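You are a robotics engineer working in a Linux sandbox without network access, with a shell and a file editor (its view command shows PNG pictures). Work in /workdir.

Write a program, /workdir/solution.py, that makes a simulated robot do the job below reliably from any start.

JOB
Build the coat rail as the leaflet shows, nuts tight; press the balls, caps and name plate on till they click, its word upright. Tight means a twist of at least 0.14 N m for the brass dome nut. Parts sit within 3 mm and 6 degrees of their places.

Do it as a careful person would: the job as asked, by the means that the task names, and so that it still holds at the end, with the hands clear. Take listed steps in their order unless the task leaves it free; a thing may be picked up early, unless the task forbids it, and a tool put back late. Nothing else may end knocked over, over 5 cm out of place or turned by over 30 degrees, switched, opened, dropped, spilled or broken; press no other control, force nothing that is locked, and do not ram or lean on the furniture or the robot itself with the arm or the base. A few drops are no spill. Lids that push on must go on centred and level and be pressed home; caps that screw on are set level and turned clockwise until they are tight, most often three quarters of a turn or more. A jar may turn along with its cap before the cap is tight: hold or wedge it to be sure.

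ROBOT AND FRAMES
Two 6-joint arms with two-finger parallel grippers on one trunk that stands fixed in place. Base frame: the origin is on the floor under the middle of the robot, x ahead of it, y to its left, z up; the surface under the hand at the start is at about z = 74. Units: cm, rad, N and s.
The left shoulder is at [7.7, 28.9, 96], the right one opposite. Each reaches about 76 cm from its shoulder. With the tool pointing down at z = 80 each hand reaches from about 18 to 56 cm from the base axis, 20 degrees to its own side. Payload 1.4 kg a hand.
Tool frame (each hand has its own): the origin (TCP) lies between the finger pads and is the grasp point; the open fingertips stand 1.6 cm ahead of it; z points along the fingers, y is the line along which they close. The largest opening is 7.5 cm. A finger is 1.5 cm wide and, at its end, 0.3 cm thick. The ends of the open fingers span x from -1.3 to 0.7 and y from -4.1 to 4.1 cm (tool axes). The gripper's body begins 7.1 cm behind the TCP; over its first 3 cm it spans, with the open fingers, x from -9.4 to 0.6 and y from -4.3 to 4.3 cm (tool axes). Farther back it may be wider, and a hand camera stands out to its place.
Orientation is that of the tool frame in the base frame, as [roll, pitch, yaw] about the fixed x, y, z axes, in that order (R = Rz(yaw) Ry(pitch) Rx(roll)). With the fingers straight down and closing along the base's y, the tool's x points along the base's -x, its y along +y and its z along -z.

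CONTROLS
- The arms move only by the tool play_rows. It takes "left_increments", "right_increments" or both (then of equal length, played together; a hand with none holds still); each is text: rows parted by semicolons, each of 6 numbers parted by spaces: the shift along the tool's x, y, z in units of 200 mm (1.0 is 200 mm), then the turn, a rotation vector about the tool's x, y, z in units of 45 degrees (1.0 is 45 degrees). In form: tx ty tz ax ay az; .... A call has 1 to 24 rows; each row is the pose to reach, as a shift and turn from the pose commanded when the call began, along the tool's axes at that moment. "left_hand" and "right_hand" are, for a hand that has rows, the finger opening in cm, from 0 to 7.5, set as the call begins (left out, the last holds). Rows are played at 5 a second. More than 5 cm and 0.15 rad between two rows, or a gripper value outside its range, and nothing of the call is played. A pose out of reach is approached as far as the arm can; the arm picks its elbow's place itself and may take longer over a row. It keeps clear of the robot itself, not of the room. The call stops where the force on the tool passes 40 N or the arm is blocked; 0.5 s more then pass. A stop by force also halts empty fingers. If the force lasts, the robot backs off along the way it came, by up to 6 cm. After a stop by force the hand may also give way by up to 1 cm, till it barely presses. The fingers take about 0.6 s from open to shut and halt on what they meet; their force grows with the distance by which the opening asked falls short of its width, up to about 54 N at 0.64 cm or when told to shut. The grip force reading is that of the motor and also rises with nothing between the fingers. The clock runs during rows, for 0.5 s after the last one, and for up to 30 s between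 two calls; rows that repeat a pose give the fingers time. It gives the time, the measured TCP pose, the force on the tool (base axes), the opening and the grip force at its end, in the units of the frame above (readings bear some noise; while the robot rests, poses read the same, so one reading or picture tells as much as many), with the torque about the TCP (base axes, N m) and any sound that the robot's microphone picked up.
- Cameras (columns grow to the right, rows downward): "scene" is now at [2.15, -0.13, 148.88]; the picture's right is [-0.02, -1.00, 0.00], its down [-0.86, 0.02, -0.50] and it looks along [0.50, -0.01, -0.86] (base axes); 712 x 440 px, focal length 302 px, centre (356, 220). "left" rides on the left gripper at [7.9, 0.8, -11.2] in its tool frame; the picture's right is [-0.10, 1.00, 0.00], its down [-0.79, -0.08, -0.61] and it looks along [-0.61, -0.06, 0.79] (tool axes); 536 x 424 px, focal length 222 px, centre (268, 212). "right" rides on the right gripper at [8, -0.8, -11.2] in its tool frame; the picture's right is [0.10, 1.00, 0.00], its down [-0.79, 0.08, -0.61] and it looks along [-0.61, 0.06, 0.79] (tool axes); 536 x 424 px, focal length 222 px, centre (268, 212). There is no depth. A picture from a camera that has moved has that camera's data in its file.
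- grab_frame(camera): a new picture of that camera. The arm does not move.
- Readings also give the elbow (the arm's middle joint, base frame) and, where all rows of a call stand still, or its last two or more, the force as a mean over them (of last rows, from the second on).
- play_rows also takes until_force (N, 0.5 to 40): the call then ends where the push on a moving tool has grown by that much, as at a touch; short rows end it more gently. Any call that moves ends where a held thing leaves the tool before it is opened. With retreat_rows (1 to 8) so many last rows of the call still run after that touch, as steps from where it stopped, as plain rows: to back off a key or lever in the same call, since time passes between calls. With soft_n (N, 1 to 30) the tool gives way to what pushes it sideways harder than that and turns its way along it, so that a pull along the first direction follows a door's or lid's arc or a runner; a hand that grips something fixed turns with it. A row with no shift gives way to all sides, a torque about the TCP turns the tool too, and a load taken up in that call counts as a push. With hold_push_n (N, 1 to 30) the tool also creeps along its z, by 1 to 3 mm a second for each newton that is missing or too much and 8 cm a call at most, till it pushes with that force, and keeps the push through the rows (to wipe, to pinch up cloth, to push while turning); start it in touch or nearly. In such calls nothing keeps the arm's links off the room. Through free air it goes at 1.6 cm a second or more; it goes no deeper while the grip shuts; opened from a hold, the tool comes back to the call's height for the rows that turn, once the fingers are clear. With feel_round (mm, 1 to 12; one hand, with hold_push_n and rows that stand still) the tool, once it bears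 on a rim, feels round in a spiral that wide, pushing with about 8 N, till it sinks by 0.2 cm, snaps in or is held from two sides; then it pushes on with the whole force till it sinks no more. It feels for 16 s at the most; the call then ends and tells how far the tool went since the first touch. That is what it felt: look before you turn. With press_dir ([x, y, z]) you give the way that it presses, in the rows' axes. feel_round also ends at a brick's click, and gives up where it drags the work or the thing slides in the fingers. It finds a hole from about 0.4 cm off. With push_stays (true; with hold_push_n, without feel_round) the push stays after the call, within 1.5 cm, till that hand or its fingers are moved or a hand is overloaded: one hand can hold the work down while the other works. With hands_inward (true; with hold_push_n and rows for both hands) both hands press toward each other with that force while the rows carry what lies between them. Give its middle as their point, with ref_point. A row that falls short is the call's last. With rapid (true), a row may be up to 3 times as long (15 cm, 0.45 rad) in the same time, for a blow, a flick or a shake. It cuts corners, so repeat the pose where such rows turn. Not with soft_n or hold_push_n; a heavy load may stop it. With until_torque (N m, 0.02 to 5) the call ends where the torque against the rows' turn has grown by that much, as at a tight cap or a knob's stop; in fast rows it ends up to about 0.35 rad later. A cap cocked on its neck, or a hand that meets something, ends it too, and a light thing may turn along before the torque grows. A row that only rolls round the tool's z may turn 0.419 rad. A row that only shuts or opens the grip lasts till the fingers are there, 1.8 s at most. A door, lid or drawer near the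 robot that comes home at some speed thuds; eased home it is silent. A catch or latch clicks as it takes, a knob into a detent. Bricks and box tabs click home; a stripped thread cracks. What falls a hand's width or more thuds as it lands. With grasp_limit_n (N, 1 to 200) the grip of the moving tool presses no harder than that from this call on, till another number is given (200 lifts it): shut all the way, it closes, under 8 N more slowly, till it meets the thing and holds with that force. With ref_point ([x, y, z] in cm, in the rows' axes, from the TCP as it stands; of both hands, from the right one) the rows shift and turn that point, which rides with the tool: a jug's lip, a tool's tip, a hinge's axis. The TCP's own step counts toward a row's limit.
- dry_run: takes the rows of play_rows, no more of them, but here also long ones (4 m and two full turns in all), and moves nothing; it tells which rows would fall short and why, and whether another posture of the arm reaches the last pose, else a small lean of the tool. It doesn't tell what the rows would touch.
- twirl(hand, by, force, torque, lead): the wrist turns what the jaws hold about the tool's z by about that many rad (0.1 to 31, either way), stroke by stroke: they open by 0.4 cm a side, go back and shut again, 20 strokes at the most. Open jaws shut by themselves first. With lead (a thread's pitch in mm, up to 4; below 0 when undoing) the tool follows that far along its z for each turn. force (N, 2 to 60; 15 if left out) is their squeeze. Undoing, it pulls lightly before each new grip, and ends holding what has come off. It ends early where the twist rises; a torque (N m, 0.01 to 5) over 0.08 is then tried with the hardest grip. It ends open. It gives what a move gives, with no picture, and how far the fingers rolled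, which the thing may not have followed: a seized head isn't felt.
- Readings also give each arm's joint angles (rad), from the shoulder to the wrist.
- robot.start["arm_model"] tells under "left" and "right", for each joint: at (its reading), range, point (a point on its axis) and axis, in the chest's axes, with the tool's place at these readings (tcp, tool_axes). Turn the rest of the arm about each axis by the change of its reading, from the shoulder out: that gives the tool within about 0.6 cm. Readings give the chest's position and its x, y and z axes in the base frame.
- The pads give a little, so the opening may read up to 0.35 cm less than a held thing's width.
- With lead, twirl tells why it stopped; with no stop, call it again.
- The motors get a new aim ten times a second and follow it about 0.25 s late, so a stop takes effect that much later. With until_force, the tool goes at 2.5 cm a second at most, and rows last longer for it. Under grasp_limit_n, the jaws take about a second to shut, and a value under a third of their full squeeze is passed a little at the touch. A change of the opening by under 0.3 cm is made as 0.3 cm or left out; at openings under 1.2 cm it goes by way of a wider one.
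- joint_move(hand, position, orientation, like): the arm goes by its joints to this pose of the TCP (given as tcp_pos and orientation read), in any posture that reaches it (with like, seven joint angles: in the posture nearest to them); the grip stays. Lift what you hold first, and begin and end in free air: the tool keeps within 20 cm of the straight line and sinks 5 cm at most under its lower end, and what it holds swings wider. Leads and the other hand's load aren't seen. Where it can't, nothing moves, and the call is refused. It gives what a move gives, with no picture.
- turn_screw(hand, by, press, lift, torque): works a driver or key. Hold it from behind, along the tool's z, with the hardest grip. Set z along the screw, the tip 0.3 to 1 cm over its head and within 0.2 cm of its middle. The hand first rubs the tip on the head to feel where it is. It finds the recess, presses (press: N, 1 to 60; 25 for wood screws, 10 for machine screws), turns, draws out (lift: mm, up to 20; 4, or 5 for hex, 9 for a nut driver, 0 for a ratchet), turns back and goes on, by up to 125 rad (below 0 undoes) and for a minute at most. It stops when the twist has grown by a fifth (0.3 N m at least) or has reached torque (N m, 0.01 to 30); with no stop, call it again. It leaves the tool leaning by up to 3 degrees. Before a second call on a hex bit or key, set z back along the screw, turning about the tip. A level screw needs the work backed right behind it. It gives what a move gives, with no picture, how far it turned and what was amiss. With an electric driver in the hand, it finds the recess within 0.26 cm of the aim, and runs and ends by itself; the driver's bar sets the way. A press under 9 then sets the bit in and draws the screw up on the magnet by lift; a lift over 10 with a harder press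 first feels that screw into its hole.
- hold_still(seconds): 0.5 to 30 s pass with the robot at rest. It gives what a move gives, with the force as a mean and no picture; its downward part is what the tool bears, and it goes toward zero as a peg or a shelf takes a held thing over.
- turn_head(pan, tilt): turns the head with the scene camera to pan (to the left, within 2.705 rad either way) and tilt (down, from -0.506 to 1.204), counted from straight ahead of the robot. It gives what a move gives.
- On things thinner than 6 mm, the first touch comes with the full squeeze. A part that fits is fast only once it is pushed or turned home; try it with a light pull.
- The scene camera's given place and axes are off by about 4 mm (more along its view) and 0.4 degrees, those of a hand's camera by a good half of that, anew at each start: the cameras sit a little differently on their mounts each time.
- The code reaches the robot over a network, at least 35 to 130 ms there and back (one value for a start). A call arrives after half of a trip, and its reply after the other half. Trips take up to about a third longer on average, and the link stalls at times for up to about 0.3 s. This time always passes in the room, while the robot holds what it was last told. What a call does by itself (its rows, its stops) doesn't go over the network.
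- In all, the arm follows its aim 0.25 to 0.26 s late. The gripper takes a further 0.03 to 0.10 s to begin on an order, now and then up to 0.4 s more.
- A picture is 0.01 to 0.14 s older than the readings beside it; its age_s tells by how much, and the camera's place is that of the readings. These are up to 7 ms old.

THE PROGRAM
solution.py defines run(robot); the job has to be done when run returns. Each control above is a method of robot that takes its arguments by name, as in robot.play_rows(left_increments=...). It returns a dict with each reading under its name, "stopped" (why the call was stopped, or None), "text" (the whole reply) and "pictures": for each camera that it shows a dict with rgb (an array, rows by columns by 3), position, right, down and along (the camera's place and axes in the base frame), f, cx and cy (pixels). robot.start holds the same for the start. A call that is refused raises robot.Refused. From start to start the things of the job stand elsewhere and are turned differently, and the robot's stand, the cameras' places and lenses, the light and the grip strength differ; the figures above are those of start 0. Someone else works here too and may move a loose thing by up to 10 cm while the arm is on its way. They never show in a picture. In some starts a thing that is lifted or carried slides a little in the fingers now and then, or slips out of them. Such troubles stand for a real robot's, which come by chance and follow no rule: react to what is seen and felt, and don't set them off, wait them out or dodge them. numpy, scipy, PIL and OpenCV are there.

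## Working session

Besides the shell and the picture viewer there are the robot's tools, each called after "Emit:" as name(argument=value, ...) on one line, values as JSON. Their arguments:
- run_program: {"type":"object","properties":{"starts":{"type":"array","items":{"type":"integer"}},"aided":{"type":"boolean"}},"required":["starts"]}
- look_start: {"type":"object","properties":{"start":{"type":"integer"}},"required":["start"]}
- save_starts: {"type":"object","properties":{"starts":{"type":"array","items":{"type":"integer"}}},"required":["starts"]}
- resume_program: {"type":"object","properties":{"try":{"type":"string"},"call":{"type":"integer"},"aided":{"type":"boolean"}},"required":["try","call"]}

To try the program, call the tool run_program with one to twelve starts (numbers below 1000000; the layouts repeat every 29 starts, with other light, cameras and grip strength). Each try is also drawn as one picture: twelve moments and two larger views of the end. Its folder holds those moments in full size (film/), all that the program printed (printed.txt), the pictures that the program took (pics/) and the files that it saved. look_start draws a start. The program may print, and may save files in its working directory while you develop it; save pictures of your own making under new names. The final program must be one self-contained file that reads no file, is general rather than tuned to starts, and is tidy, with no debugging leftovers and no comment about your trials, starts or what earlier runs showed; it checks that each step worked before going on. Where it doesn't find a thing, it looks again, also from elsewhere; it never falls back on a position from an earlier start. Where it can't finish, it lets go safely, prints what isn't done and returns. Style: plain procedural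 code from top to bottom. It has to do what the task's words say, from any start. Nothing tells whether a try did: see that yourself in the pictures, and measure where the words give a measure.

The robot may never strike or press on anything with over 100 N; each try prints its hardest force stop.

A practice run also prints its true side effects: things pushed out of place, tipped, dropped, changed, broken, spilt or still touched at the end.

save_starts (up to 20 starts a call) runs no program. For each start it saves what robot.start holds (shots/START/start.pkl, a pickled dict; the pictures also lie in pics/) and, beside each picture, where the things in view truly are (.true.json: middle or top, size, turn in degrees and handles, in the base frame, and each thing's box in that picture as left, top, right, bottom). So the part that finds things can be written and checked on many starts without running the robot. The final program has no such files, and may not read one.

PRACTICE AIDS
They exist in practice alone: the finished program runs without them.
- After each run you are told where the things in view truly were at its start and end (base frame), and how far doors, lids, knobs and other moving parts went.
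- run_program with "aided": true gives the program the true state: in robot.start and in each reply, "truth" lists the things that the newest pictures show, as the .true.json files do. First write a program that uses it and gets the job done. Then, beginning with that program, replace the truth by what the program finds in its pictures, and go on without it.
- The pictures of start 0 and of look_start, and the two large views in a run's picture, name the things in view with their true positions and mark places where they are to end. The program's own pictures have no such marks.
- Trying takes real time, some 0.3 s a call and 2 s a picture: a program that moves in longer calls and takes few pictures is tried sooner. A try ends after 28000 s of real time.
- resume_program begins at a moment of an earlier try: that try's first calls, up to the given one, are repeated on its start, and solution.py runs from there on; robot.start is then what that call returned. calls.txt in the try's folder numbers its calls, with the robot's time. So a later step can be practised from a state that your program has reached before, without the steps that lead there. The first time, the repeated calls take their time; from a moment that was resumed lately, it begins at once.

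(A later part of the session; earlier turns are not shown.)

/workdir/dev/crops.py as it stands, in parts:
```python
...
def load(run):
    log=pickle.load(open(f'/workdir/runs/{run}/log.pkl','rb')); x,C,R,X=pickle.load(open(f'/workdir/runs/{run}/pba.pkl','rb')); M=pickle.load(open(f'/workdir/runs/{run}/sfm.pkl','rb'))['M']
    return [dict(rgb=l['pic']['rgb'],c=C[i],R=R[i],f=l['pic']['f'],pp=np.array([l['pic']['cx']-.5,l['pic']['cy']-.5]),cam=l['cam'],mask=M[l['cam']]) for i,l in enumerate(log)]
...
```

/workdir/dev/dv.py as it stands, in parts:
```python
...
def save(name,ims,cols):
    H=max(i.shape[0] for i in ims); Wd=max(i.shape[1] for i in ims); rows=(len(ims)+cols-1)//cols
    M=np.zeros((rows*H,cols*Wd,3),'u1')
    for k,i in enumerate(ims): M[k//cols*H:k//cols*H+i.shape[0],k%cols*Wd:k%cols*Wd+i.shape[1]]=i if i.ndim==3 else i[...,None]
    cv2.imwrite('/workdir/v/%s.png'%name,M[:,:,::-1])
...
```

```bash
cd /workdir; cat > /tmp/mis.py <<'EOF'
import glob, json, os, sys
import numpy as np, cv2
from PIL import Image
def num(p): return int(os.path.basename(p).split('_')[0])
def rect(img,j,k=6):
    xs=80-np.arange(int(68*k))/k; ys=66-np.arange(int(104*k))/k
    X,Y=np.meshgrid(xs,ys,indexing='ij')
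    P=np.stack([X,Y,np.full_like(X,74.5)],-1)-np.array(j['position'])
    a=P@np.array(j['along'])
    u=j['cx']+j['f']*(P@np.array(j['right']))/a; v=j['cy']+j['f']*(P@np.array(j['down']))/a
    return cv2.remap(img,u.astype('f4'),v.astype('f4'),cv2.INTER_CUBIC)
tiles=[]
for d in sorted(glob.glob('runs/05[34]_start*')):
    ps=sorted(glob.glob(d+'/pics/*_scene.json'),key=num)
    js=[json.load(open(p)) for p in ps]
    keep=[i for i,j in enumerate(js) if np.allclose(j['along'],js[-1]['along'],atol=0.01)]
    ims=[rect(np.array(Image.open(ps[i][:-5]+'.png').convert('RGB')),js[i]).astype('f4') for i in keep]
    bl=[cv2.GaussianBlur(i,(0,0),1.5) for i in ims]
    first,last=bl[0],bl[-1]
    out=ims[0].copy(); marks=[]
    for n,(im,b) in enumerate(zip(ims,bl)):
        g=np.median(b.sum(2))/np.median(first.sum(2)); b=b/g
        gl=np.median(last.sum(2))/np.median(first.sum(2))
        m=((np.abs(b-first).max(2)>28)&(np.abs(b-last/gl).max(2)>28)).astype('u1')
        m=cv2.morphologyEx(m,cv2.MORPH_OPEN,np.ones((3,3),'u1'))
        k,lab,st,ce=cv2.connectedComponentsWithStats(m)
        for c in range(1,k):
            if 25<st[c,4]<900:
                mm=cv2.dilate((lab==c).astype('u1'),np.ones((7,7),'u1'))>0
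                out[mm]=im[mm]/g
                if all(np.hypot(*(ce[c]-q[0]))>9 for q in marks): marks.append((ce[c],n))
    out=np.clip(out,0,255).astype('u1').copy()
    for q,n in marks:
        cv2.circle(out,tuple(int(v) for v in q),16,(255,0,255),1)
        cv2.putText(out,str(n),(int(q[0])+12,int(q[1])-12),0,0.4,(255,255,0),1)
    cv2.putText(out,d[-3:],(3,18),0,0.7,(255,255,0),2)
    tiles.append(out)
for b in range(4):
    t=tiles[6*b:6*b+6]
    Image.fromarray(np.vstack([np.hstack(t[i:i+2]) for i in range(0,6,2)])).save(f'v/mis{b}.png')
EOF
python3 /tmp/mis.py
```

```text
(no output)
```

View /workdir/v/mis0.png

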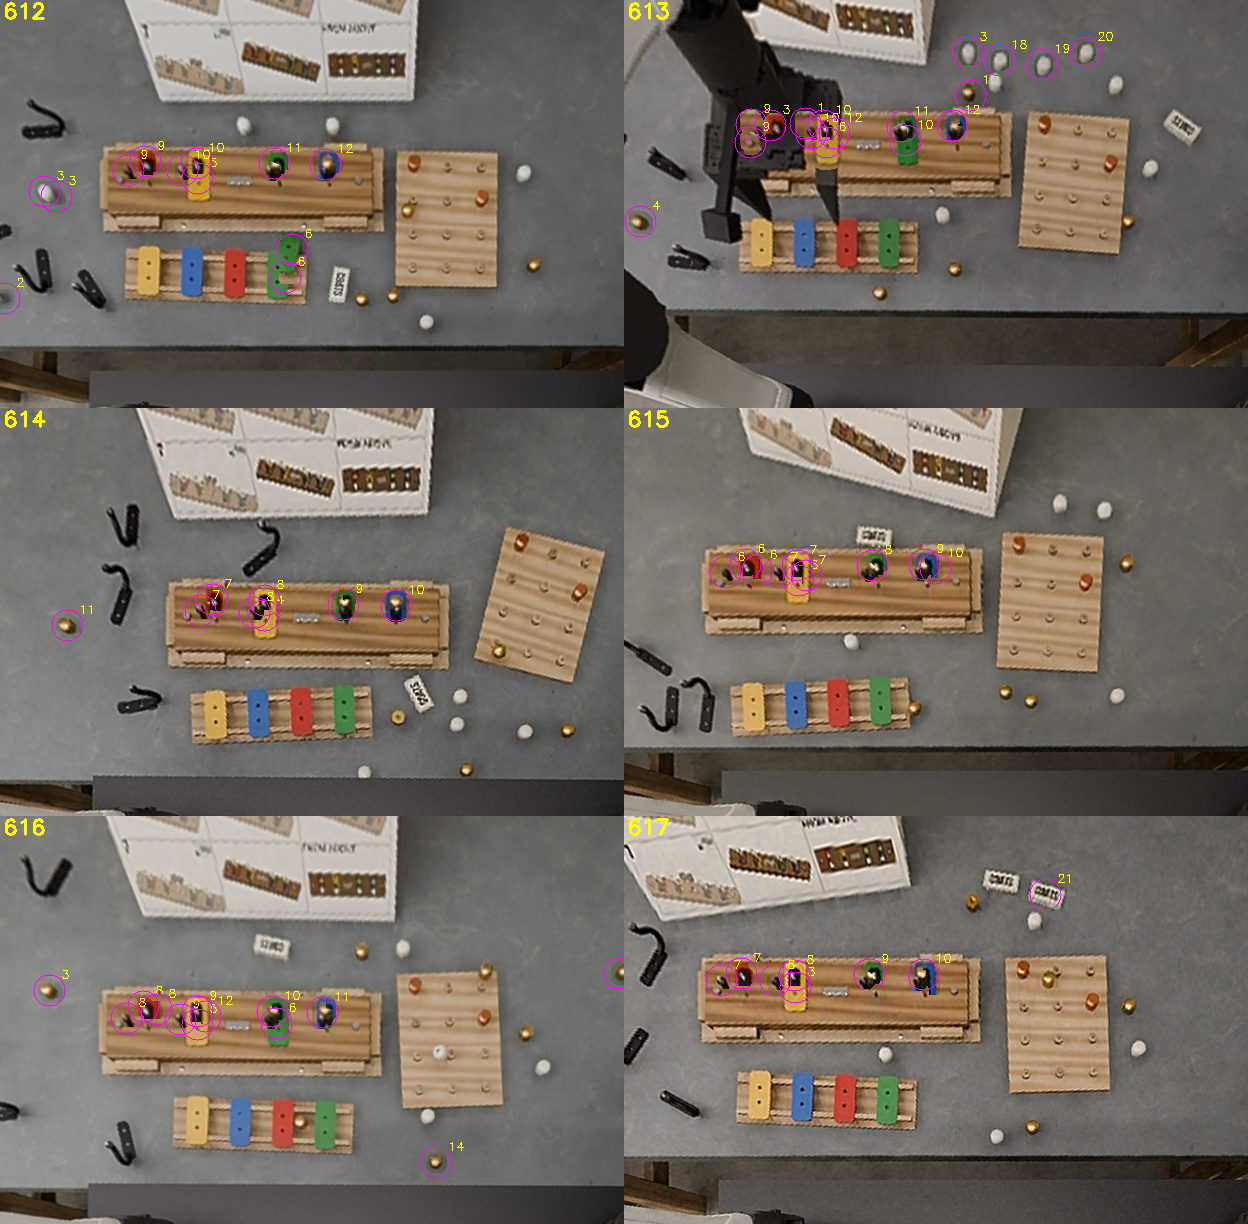

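View /workdir/v/mis1.png

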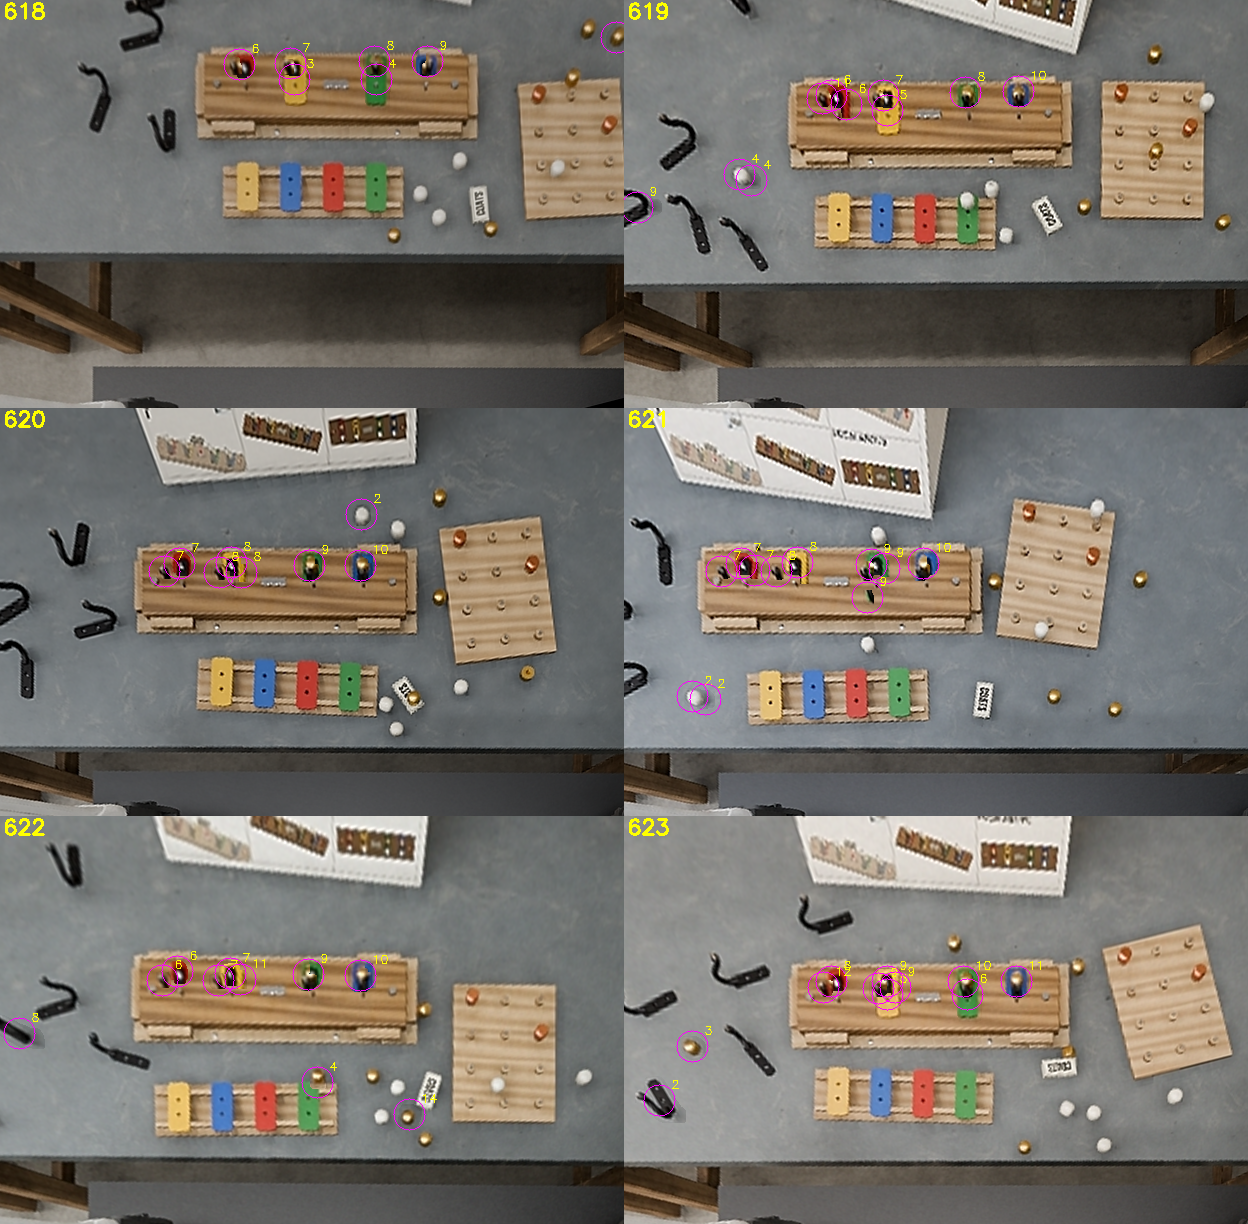

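View /workdir/v/mis2.png

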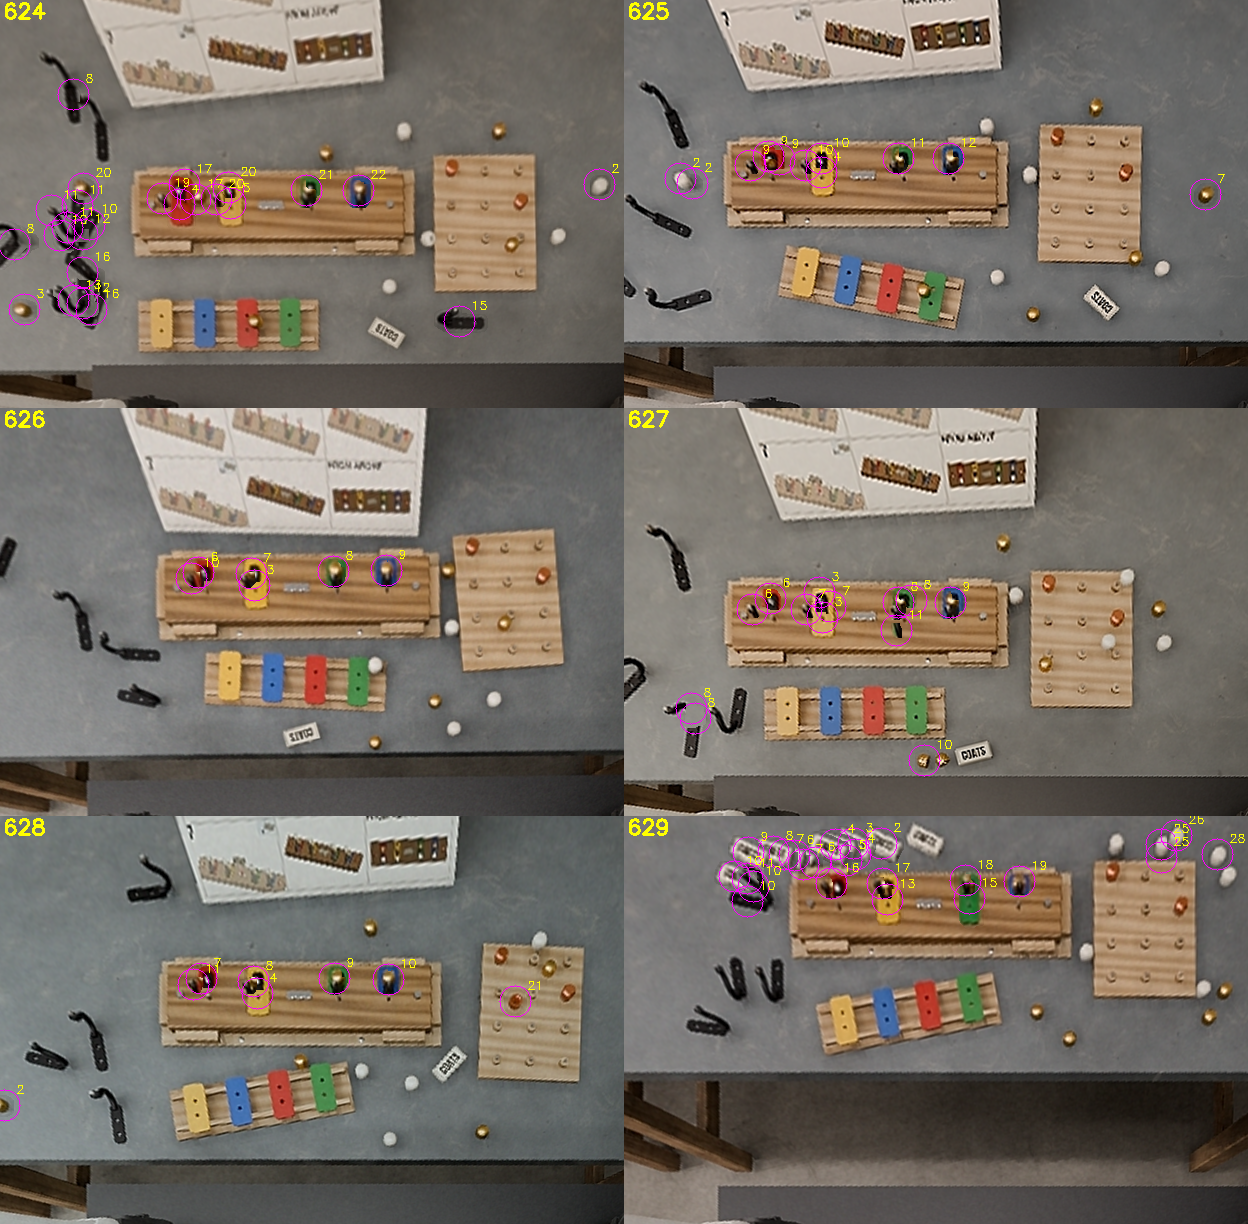

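View /workdir/v/mis3.png

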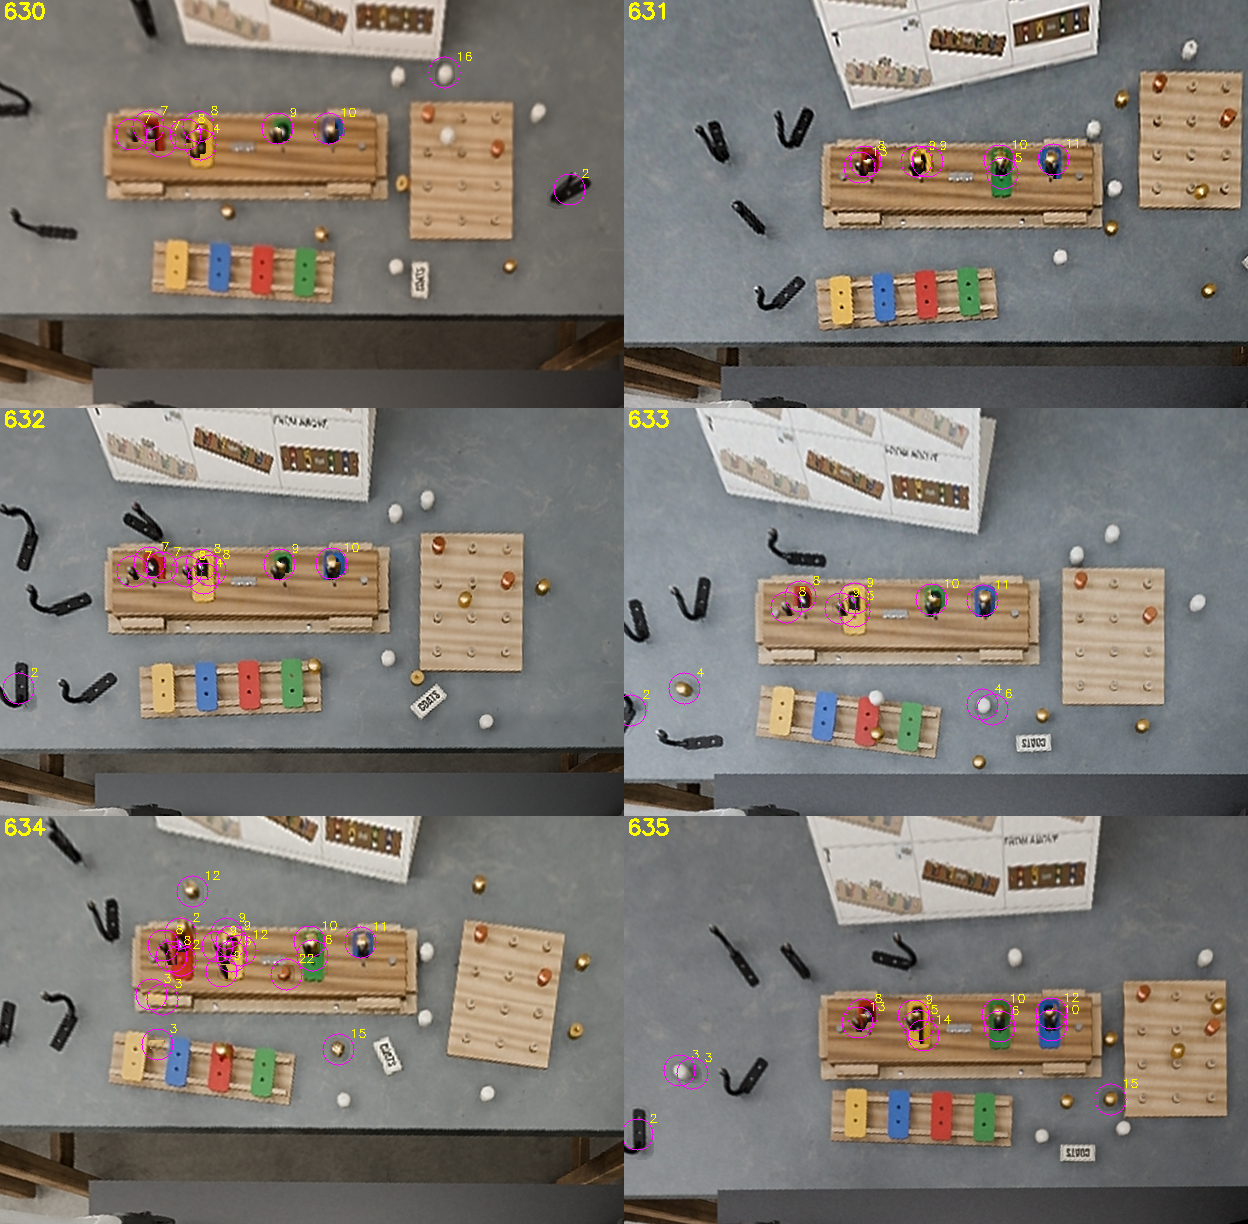

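```bash
cd /workdir; cat > /tmp/seq.py <<'EOF'
import glob, json, os, sys
import numpy as np, cv2
from PIL import Image
def num(p): return int(os.path.basename(p).split('_')[0])
def rect(img,j,k=3.7):
    xs=68-np.arange(int(52*k))/k; ys=72-np.arange(int(104*k))/k
    X,Y=np.meshgrid(xs,ys,indexing='ij')
    P=np.stack([X,Y,np.full_like(X,74.5)],-1)-np.array(j['position'])
    a=P@np.array(j['along'])
    u=j['cx']+j['f']*(P@np.array(j['right']))/a; v=j['cy']+j['f']*(P@np.array(j['down']))/a
    return cv2.remap(img,u.astype('f4'),v.astype('f4'),cv2.INTER_CUBIC)
d=sys.argv[1]; idx=[int(a) for a in sys.argv[3].split(',')]
ps=sorted(glob.glob(d+'/pics/*_scene.json'),key=num)
js=[json.load(open(p)) for p in ps]
keep=[i for i,j in enumerate(js) if np.allclose(j['along'],js[-1]['along'],atol=0.01)]
T=[]
for n in idx:
    i=keep[n]; t=rect(np.array(Image.open(ps[i][:-5]+'.png').convert('RGB')),js[i]).copy()
    cv2.putText(t,f'{n} #{num(ps[i])}',(3,14),0,0.5,(255,255,0),1); T.append(t)
while len(T)%4: T.append(np.zeros_like(T[0]))
Image.fromarray(np.vstack([np.hstack(T[i:i+4]) for i in range(0,len(T),4)])).save(sys.argv[2])
EOF
python3 /tmp/seq.py runs/054_start624 v/a.png 1,2,3,4,5,6,7,8,9,10,11,12,13,14,15,16,17,18,19,20; python3 /tmp/seq.py runs/054_start634 v/b.png 0,1,2,3,4,11,12,13,14,15,16,20,21,22,23,24; grep -n "^def " solution.py | awk '{print $1,$2}' | cut -d'(' -f1 | tr '\n' ' ' | sed 's/def //g'
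```

```text
34:rot 46:turn 50:turn_of 54:pose 62:inverse 67:apply 75:shifted 80:unit 84:wrap 88:yaw_of 92:pointing 110:arm_base 114:outness 119:forward 129:backward 147:sag 159:offset 169:footing 174:fold_limits 183:folded 196:true_pose 203:mount 208:motors_for 215:joint_room 221:read_pose 226:motors 230:tool 234:force 238:gap 244:steps_between 250:line 258:play 293:aimed 298:settle 306:pushing 313:parking 319:begin 340:lathe 346:slab 353:tube 368:finger_shape 430:head_pose 434:grab 451:project 458:rays 463:at_height 469:sample 478:level_grid 485:unhidden 500:table_features 524:feature_tracks 558:camera_poses 570:pose_slopes 584:adjust_bundle 650:ramp 654:table_pixels 664:usual_colour 670:table_colour 678:balanced 684:likeness 707:contour 737:paint 747:prepare 760:edge_scores 772:fit 820:box_kernel 829:find_rectangle 841:within 846:on_table 850:find_table 867:find_leaflet 883:find_fixtures 901:open_table 908:bare_height 920:material 924:middle_of 928:without 932:floor_under 942:resting 948:match 967:search 982:likeness_map 1001:find_all 1023:find_parts 1041:boxes_of 1047:part_boxes 1052:fixed_boxes 1058:obstacles 1062:hand_balls 1075:part_balls 1084:clearance 1104:carried_balls 1114:other 1118:reach_room 1124:in_reach 1128:joint_path 1139:raised 1147:route 1167:travel 1182:park 1188:aimed_at 1198:viewpoints 1217:look_round 1225:look_from_head 1230:calibration_tour 1247:survey 1263:calibrate 1310:word_misses 1319:fit_word 1337:find_word 1350:locate_overturned 1368:outline 1373:tilted 1385:robust_circles 1395:rim 1413:axis_misfit 1433:locate_round 1444:locate_long 1458:locate_name 1469:locate 1489:tip_height 1493:level_grip 1498:grips_on 1512:collar_grips 1533:all_grips 1554:hand_room 1562:effort 1580:opening_for 1588:over 1594:free_strokes 1605:seat_effort 1612:put_effort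 1619:free_places 1640:staging 1665:stands_level 1672:is_on 1680:settled 1686:take_effort 1695:in_the_way 1712:strays 1718:plan 1746:grippable 1753:sweeps 1773:sweep_pose 1797:best_sweep 1812:nearest_hand 1816:measure_neighbours 1836:examine 1846:proves_real 1858:confirm 1874:find_loose 1893:as_seen 1900:holds 1905:look_at_held 1919:lift 1926:let_go 1937:grasp 1961:is_fast 1974:lift_off 1983:take_up 1990:height_over 1994:lower 2008:put_down 2027:sweep 2037:fetch 2049:relay 2056:plan_or_askew 2065:approach 2076:make_ready 2100:fitted 2104:on_rail 2111:landmarks 2126:look_at_rail 2138:find_seat 2152:hover 2174:about 2179:work_down 2203:catch_clip 2228:press_on 2254:turned_from 2259:screw_on 2303:on_seat 2320:is_home 2335:put_aside 2343:release 2353:recover 2365:gather 2377:fit_part 2402:do_step 2423:run 
```

View /workdir/v/a.png

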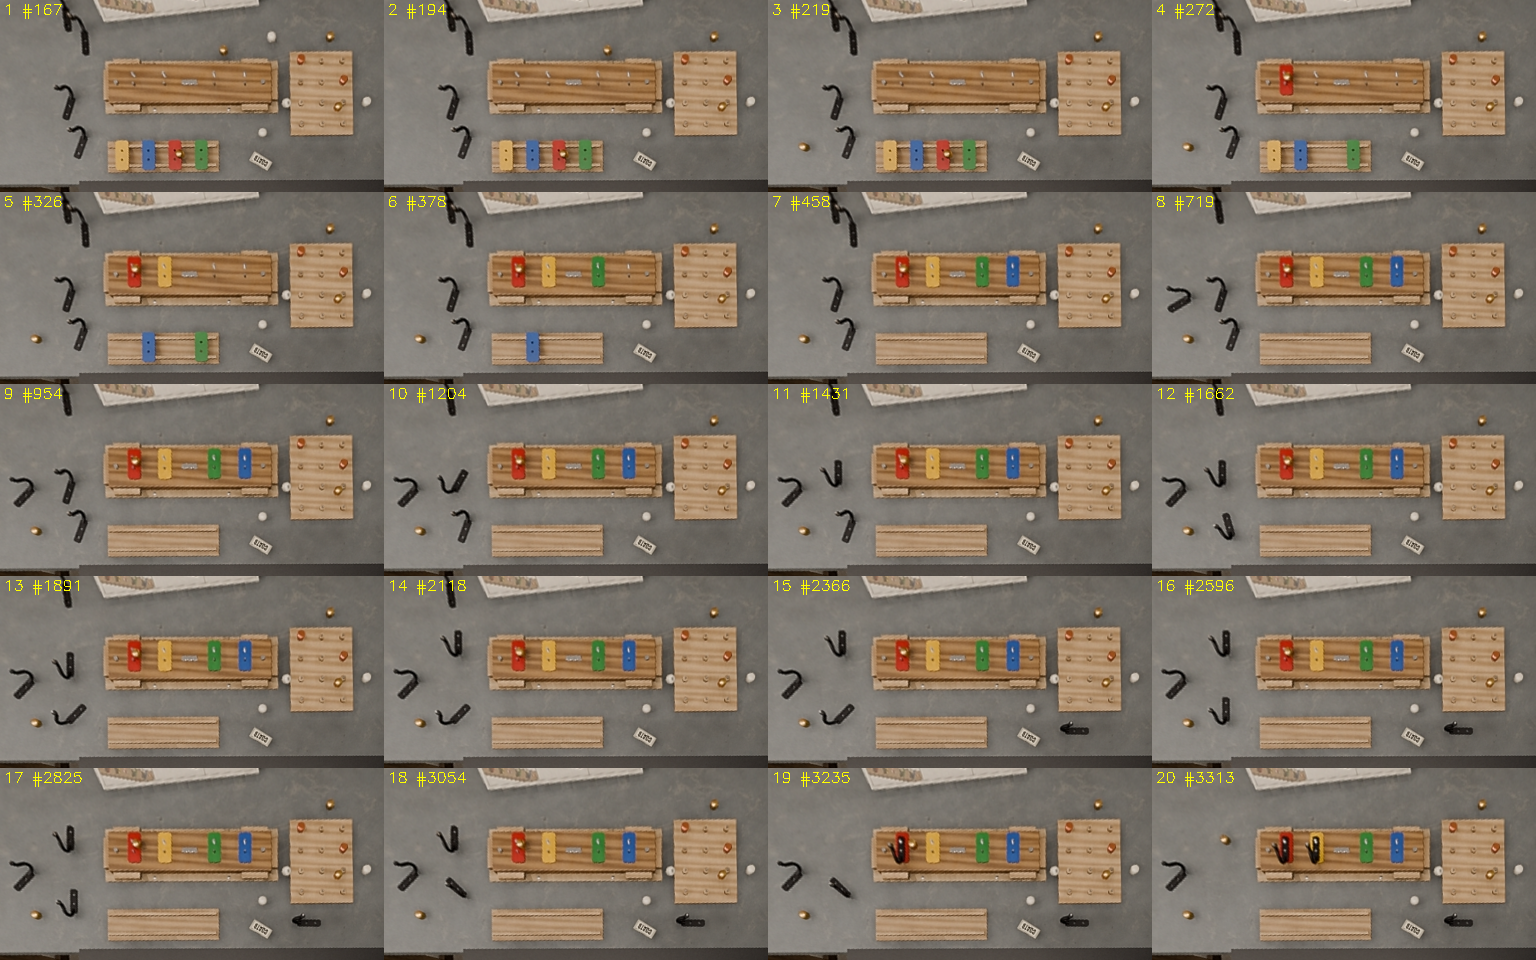

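View /workdir/v/b.png

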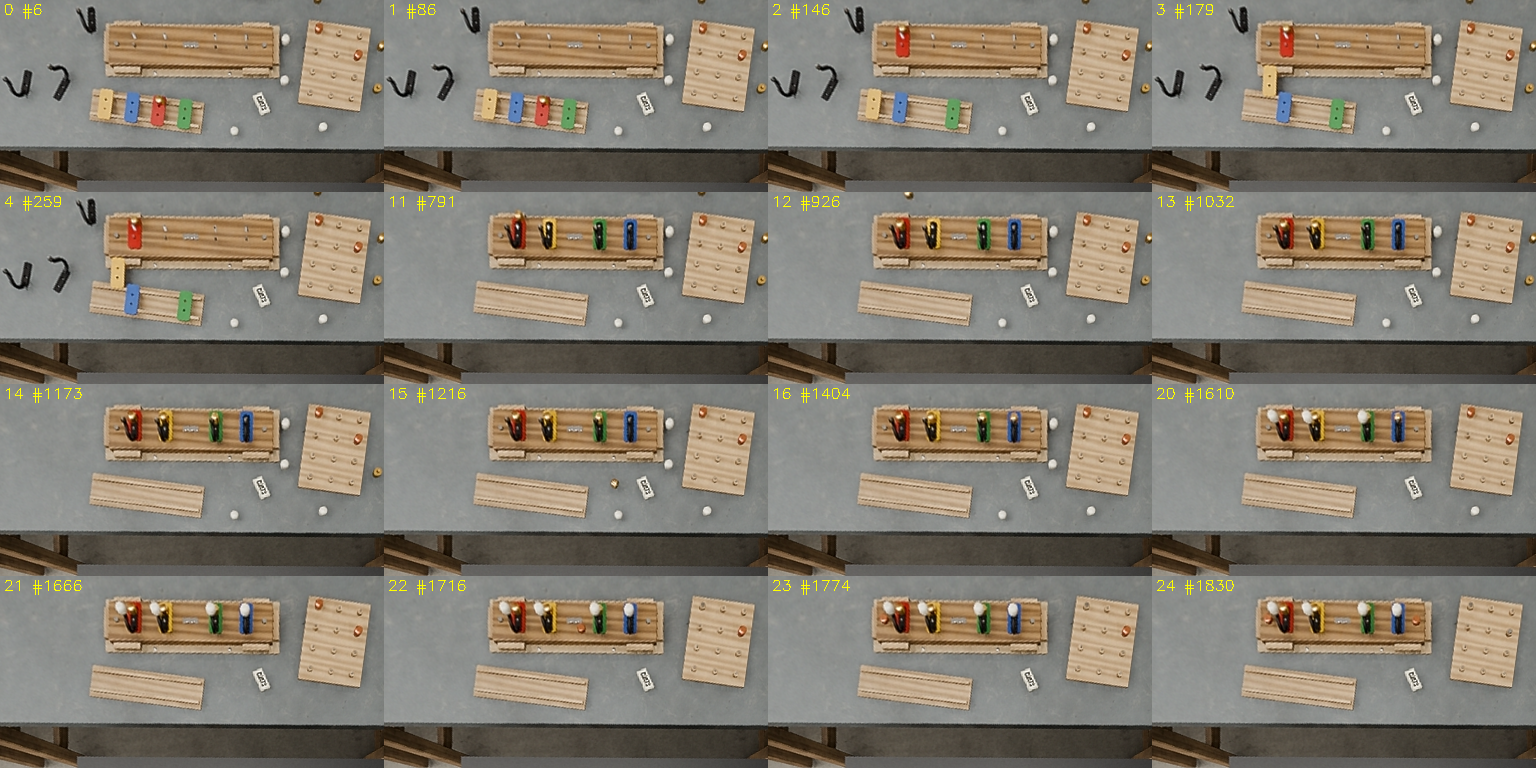

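```bash
cd /workdir; ls -ld --time-style=full-iso runs/05[1-4]_start6{00,12,24,11,23,35} 2>/dev/null | cut -c30-; ls -l --time-style=full-iso runs/05[1-4]_start6{00,12,24}/{calls.txt,solution.py} 2>/dev/null | cut -c25-; ls dev | head -80; cat dev/build.sh; sed -n 1,33p solution.py; sed -n 895,1112p solution.py
```

```text
 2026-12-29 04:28:47.452147140 +0000 runs/051_start600
 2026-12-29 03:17:56.760338034 +0000 runs/051_start611
 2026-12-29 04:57:32.556069667 +0000 runs/052_start600
 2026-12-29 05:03:17.176054191 +0000 runs/052_start611
 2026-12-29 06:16:54.323855822 +0000 runs/053_start612
 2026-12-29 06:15:53.443858556 +0000 runs/053_start623
 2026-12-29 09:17:44.575368549 +0000 runs/054_start624
 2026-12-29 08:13:25.671541848 +0000 runs/054_start635
  62306 1970-01-01 00:00:00.000000000 +0000 runs/051_start600/calls.txt
 116906 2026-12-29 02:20:40.041470404 +0000 runs/051_start600/solution.py
   7534 1970-01-01 00:00:00.000000000 +0000 runs/052_start600/calls.txt
 127497 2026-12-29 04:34:50.118598597 +0000 runs/052_start600/solution.py
  34245 1970-01-01 00:00:00.000000000 +0000 runs/053_start612/calls.txt
 117385 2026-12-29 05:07:32.252258336 +0000 runs/053_start612/solution.py
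  99749 1970-01-01 00:00:00.000000000 +0000 runs/054_start624/calls.txt
 117385 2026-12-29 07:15:02.981265907 +0000 runs/054_start624/solution.py
big0.pkl
build.sh
casts.pkl
crops.py
d_head.py
dv.py
e1.py
e10.py
e11.py
e12.py
e13.py
e14.py
e15.py
e2.py
e3.py
e4.py
e5.py
e6.py
e7.py
e8.py
e9.py
ed.py
exam.pkl
final.py
final_051.py
final_053.py
fit.py
fx.pkl
k0.py
lg.sh
lib.py
m1_base.py
m1b_shapes.py
m2_vision.py
m3_calib.py
m4_colour.py
m5_fit.py
m6_scene.py
m7_space.py
m8_examine.py
m90_plan.py
m91_handle.py
m92_seat.py
m93_run.py
old
ortho.py
pba.py
rnd.py
round.pkl
round2.pkl
round3.pkl
sfm.py
shp.py
sn.py
strip.py
sv.py
t1.py
t10.py
t100.py
t101.py
t102.py
t103.py
t104.py
t105.py
t106.py
t11.py
t12.py
t13.py
t14.py
t15.py
t16.py
t17.py
t18.py
t19.py
t2.py
t20.py
t21.py
t22.py
t23.py
t24.py
#!/bin/bash
# build.sh main.py : dev build with harness
cd /workdir/dev; cat m[0-9]*.py d_head.py $1 > /workdir/solution.py; cat m[0-9]*.py d_head.py > lib.py
"""Builds the coat rail: back plates, hooks, nuts, balls, caps and name plate.

The arms' readings are off by millimetres and degrees, so the program first
calibrates both arms from their own cameras.  Every part is then found with
the head camera, measured with a hand camera just before it is taken, turned
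upright on the table where need be, fitted by feel and checked by sight.
Lengths are in cm, angles in rad, forces in N.
"""
import re
from contextlib import suppress
from types import SimpleNamespace

import cv2
import numpy as np
from scipy import ndimage, sparse
from scipy.spatial.transform import Rotation

cv2.setNumThreads(1)

# Everything that the program knows about the robot and the table.
W = SimpleNamespace()

TABLE = 74.0
UP = np.array([0.0, 0.0, 1.0])
SIDE = {"left": 1, "right": -1}


class Trouble(Exception):
    """A step did not work."""


# ---------------------------------------------------------------- geometry

        t = shifted(getattr(W, name), (top - 75.2) * UP)
        model = [("wood", [slab(*half, TABLE - top, low - top)])]
        setattr(W, name, fit([view], model, t, [0.5, 0.5, 1e-3, 1e-4, 1e-4, 0.03], (3, 2), slack=0)[0])
    W.leaflet = find_leaflet(view)


def open_table(points):
    """Those of these points that lie on the table top, clear of the fixtures and not behind the leaflet."""
    for frame, half in ((W.rail, JIG), (W.rack, RACK), (W.board, BOARD), (W.leaflet @ pose([30, 0, 0]), (30, 45))):
        points = points[~within(points, frame, np.add(half, 2))]
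    return points[on_table(points, 2)]


def bare_height(view, points):
    """The height of the table, rail or peg board about these points, if the head sees nothing else there."""
    heights = np.full(len(points), np.nan)
    for material, top, where in (("table", TABLE, on_table(points, 1)), ("wood", 74.9, within(points, W.board, (10, 7.5))),
                                 ("wood", RAIL_TOP, within(points, W.rail, (4.2, 20.3)))):
        bare = cv2.erode((likeness(material, cv2.blur(view.colours, (3, 3))) > 0.5).astype(np.uint8), np.ones((7, 7)))
        heights[where & (sample(bare, project(view, points), cv2.INTER_NEAREST) > 0)] = top
    return heights


# ------------------------------------------------------------- loose parts

def material(part):
    return part.colour or part.kind


def middle_of(part):
    return apply(part.pose, MIDDLE[part.kind])


def without(parts, part):
    return [one for one in parts if one is not part]


def floor_under(kind, point):
    """The height of what a part at this place most likely rests on."""
    for frame, half, top in ((W.rail, (5, 21), RAIL_TOP), (W.rail, JIG, 74.6),
                             (W.board, BOARD, 75.7 if kind == "cap" else 74.9),
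                             (W.rack, RACK, 75.5 if kind == "plate" else 74.6)):
        if within(point, frame, half):
            return top
    return TABLE


def resting(kind, axes, place):
    """The pose of a part that is turned so, with its middle over a place and its lowest point at that height."""
    lowest = (np.concatenate(SHAPES[kind]) @ axes[..., 2, :, None]).min((-2, -1))
    return pose(place - axes @ MIDDLE[kind] * [1, 1, 0] - lowest[..., None] * UP, axes)


def match(sights, kind, t, span, rise=0.0):
    """The score and pose, shifted by up to span and rise, whose outline best parts a material from the rest.

    sights lists pictures, each with its map of that material."""
    middle = apply(t, MIDDLE[kind])
    scales = [view.f / max((middle - view.pose[:3, 3]) @ view.pose[:3, 2], 1) for view, _ in sights]
    step = max(0.12 if span < 1.5 and not rise else 0.25, 0.6 / max(scales))
    places = level_grid(pose(middle), span, span, step).reshape(-1, 1, 3)
    places = (places + np.arange(-rise, rise + step / 2, step)[:, None] * UP).reshape(-1, 3)
    scores = np.zeros(len(places))
    for (view, like), scale in zip(sights, scales):
        _, pixels, normals = contour(view, SHAPES[kind], t, max(0.35 * scale, 1.5))
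        if len(pixels) >= 8:
            pixels = pixels + (project(view, places) - project(view, middle))[:, None]
            depth = max(0.25 * scale, 1.1) * normals
            scores += (sample(like, pixels - depth) - 0.8 * sample(like, pixels + depth)).mean(1) / len(sights)
    return scores.max(), shifted(t, places[scores.argmax()] - middle)


def search(sights, kind, pixel, span):
    """The score and pose of the resting part that best suits pictures, near a pixel of the first."""
    best, view = (0, None), sights[0][0]
    floor = floor_under(kind, at_height(view, pixel, TABLE + 1.5))
    yaws = np.radians([0] if kind in ROUND else np.arange(0, 360 if kind == "hook" else 180, 12))
    for rest in RESTS[kind][:3 if kind == "hook" else 1]:
        if best[0] < 0.7:
            rise = apply(resting(kind, rest, np.zeros(3)), MIDDLE[kind])[2]
            place = at_height(view, pixel, floor + rise) - rise * UP
            for yaw in yaws:
                score, t = match(sights, kind, resting(kind, rot(2, yaw) @ rest, place), span)
                best = (score, t) if score > best[0] else best
    return best


def likeness_map(view, name):
    """Where a picture shows a material, leaving out the leaflet and what is off the table, far off or fitted."""
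    like = likeness(name, view.colours)
    if name in ("ball", "name"):
        shade = cv2.blur(cv2.erode(view.colours[..., 1], np.ones((3, 3))), (31, 31))
        like *= ramp(view.colours[..., 1] / (shade + 1e-3), 1.05, 1.25)
    if name == "name":
        size = int(0.9 * view.f / (view.pose[2, 3] - TABLE)) | 1
        like = cv2.morphologyEx(like, cv2.MORPH_CLOSE, cv2.getStructuringElement(cv2.MORPH_ELLIPSE, (size, size)))
    ground = at_height(view, np.dstack(np.indices(like.shape)[::-1]), TABLE)
    # The platform may hide the table's front edge from the head, so the hands look beyond what it saw.
    like *= view.free * on_table(ground, 0.7 if view.camera == "scene" else -3.5) * (1 - paint(view, [SHEET], W.leaflet, 2))
    like *= outness(ground) < 88
    for part in W.fitted:
        if material(part) == name or (name, material(part)) in (("nut", "yellow"), ("cap", "red"), ("ball", "name")):
            like *= 1 - paint(view, SHAPES[part.kind], part.pose, 2)
    return like.astype(np.float32)


def find_all(view, kind, colour, taken):
    """The parts of a kind that a picture shows, the surest first; taken masks what other parts explain."""
    like = likeness_map(view, colour or kind) * (1 - taken)
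    scale = view.f / (view.pose[2, 3] - TABLE) * 0.8
    seeds, parts = cv2.GaussianBlur(like, (0, 0), scale * (0.5 if kind in ROUND else 1.1)), []
    for _ in range(14):
        pixel = np.array(np.unravel_index(seeds.argmax(), seeds.shape)[::-1])
        if seeds.max() < (0.2 if kind == "hook" else 0.35):
            break
        score, t = search([(view, like)], kind, pixel, 1.0 if kind in ROUND else 3.0)
        cv2.circle(seeds, pixel, int(scale * (1.3 if kind in ROUND else 2.5)), 0, -1)
        if score > 0.35:
            if not any(one.kind == kind and np.linalg.norm((one.pose - t)[:2, 3]) < 1.5 for one in W.mirages):
                parts.append(SimpleNamespace(kind=kind, colour=colour, pose=t, score=score))
            free = 1 - paint(view, SHAPES[kind], t)
            like, seeds = like * free, seeds * cv2.erode(free, np.ones((3, 3)))
    return sorted(parts, key=lambda part: -part.score)


COUNTS = {"plate": 1, "name": 1, "hook": 4, "ball": 4, "nut": 4, "cap": 2}


def find_parts(view):
    """The loose parts that a picture shows."""
    parts, taken = [], np.zeros(view.free.shape, np.uint8)
    for kind, count in COUNTS.items():
        for colour in PLATES if kind == "plate" else [None]:
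            missing = count - sum(material(part) == (colour or kind) for part in W.fitted)
            found = find_all(view, kind, colour, taken) if missing else []
            # Something else may outdo a true part, so good ones beyond the count are kept too.
            found = found[:missing] + [part for part in found[missing:] if count == 4 and part.score > 0.55]
            parts += found
            for part in found:
                if material(part) in ("yellow", "name"):
                    taken |= paint(view, SHAPES[kind], part.pose, 1)
    return parts


# ------------------------------------------------- keeping clear of things

def boxes_of(shape, t, rounded=0.0):
    """Boxes round a shape's pieces: frame, half sizes and the radius of the edges."""
    halves = [np.ptp(piece, axis=0) / 2 for piece in shape]
    return [(t @ pose(piece.min(0) + half), half, rounded * half.min()) for piece, half in zip(shape, halves)]


def part_boxes(parts, *but):
    return [box for part in parts if not any(part is one for one in but)
            for box in boxes_of(SHAPES[part.kind], part.pose, 0.8)]


def fixed_boxes():
    boxes = [box for name, shape in FIXTURES.items() for box in boxes_of(shape, getattr(W, name))]
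    boxes += boxes_of([slab(1.5, 21.5, 0, 30.5, at=(0.7, 0, 0))], W.leaflet @ pose(axes=rot(1, np.pi / 6)))
    return boxes + boxes_of(BODY, np.eye(4)) + part_boxes(W.fitted)


def obstacles(*but):
    return fixed_boxes() + part_boxes(W.parts, *but)


def hand_balls(opening):
    """Spheres (x, y, z, radius) that fill the fingers, the gripper's body, the wrist and the camera."""
    balls = []
    for z in (1.5, 1.1, 0.6, 0, -0.8, -1.7, -2.8, -4, -5.3):
        least, thin, thick = (np.interp(-z, -FINGER[:, 0], column) for column in FINGER.T[1:])
        n = int((FINGER_EDGE - least - thick) / max(thin, 0.6)) + 2
        row = np.linspace((least + thin / 2, thin / 2), (FINGER_EDGE - thick / 2, thick / 2), n)
        balls += [(x, side * (opening / 2 + radius), z, radius) for side in (1, -1) for x, radius in row]
    balls += [(x, y, -7.6, 1.6) for x in (-7.9, -5.5, -3.1, -0.8) for y in (-2.9, -1, 1, 2.9)]
    balls += [(-4.4, 0, z, 3.6) for z in (-11, -15, -19, -23)] + [(x, 0, -11.7, 1.1) for x in (0, 2, 4, 6)]
    return np.array(balls + [(8.4, 0, -11.6, 2.0)])


def part_balls(kind, t):
    """Spheres along a part's surface."""
    points = np.concatenate(SHAPES[kind])
    points = points[np.unique(np.round(points / 0.8), axis=0, return_index=True)[1]]
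    if kind in ("plate", "name"):
        points = np.concatenate([MIDDLE[kind] + (points - MIDDLE[kind]) * [a, b, 1] for a in (1, 0.4) for b in (1, 0.4)])
    return np.c_[apply(t, points), np.zeros(len(points))]


def clearance(t, balls, boxes, most=2.0):
    """How far spheres that ride on poses stay from the boxes, up to a most."""
    points = apply(t, balls[:, :3]).reshape(-1, 3)
    radii = np.tile(balls[:, 3], len(points) // len(balls))
    least = np.full(len(points), most)
    order = np.argsort(points[:, 2] - radii)
    points, radii = points[order], radii[order]
    low, high = points.min(0) - radii.max(), points.max(0) + radii.max()
    for frame, half, radius in boxes:
        middle, reach = frame[:3, 3], np.abs(frame[:3, :3]) @ half + most
        if (middle + reach > low).all() and (middle - reach < high).all():
            n = np.searchsorted(points[:, 2] - radii, middle[2] + reach[2])
            near = np.flatnonzero((np.abs(points[:n, 0] - middle[0]) < reach[0] + radii[:n])
                                  & (np.abs(points[:n, 1] - middle[1]) < reach[1] + radii[:n]))
            out = np.abs((points[near] - middle) @ frame[:3, :3]) - half + radius
            far = np.linalg.norm(np.maximum(out, 0), axis=1) + np.minimum(out.max(1), 0) - radius - radii[near]
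            least[order[near]] = np.minimum(least[order[near]], far)
    return least.reshape(t.shape[:-2] + (-1,)).min(-1)


def carried_balls(hand, opening=None):
    """The spheres of a hand and of what it holds."""
    balls = hand_balls(gap(hand) if opening is None else opening)
    if W.held and W.held.hand == hand:
        balls = np.r_[balls, part_balls(W.held.kind, W.held.in_hand)]
    return balls


# --------------------------------------------------------------- travelling
```

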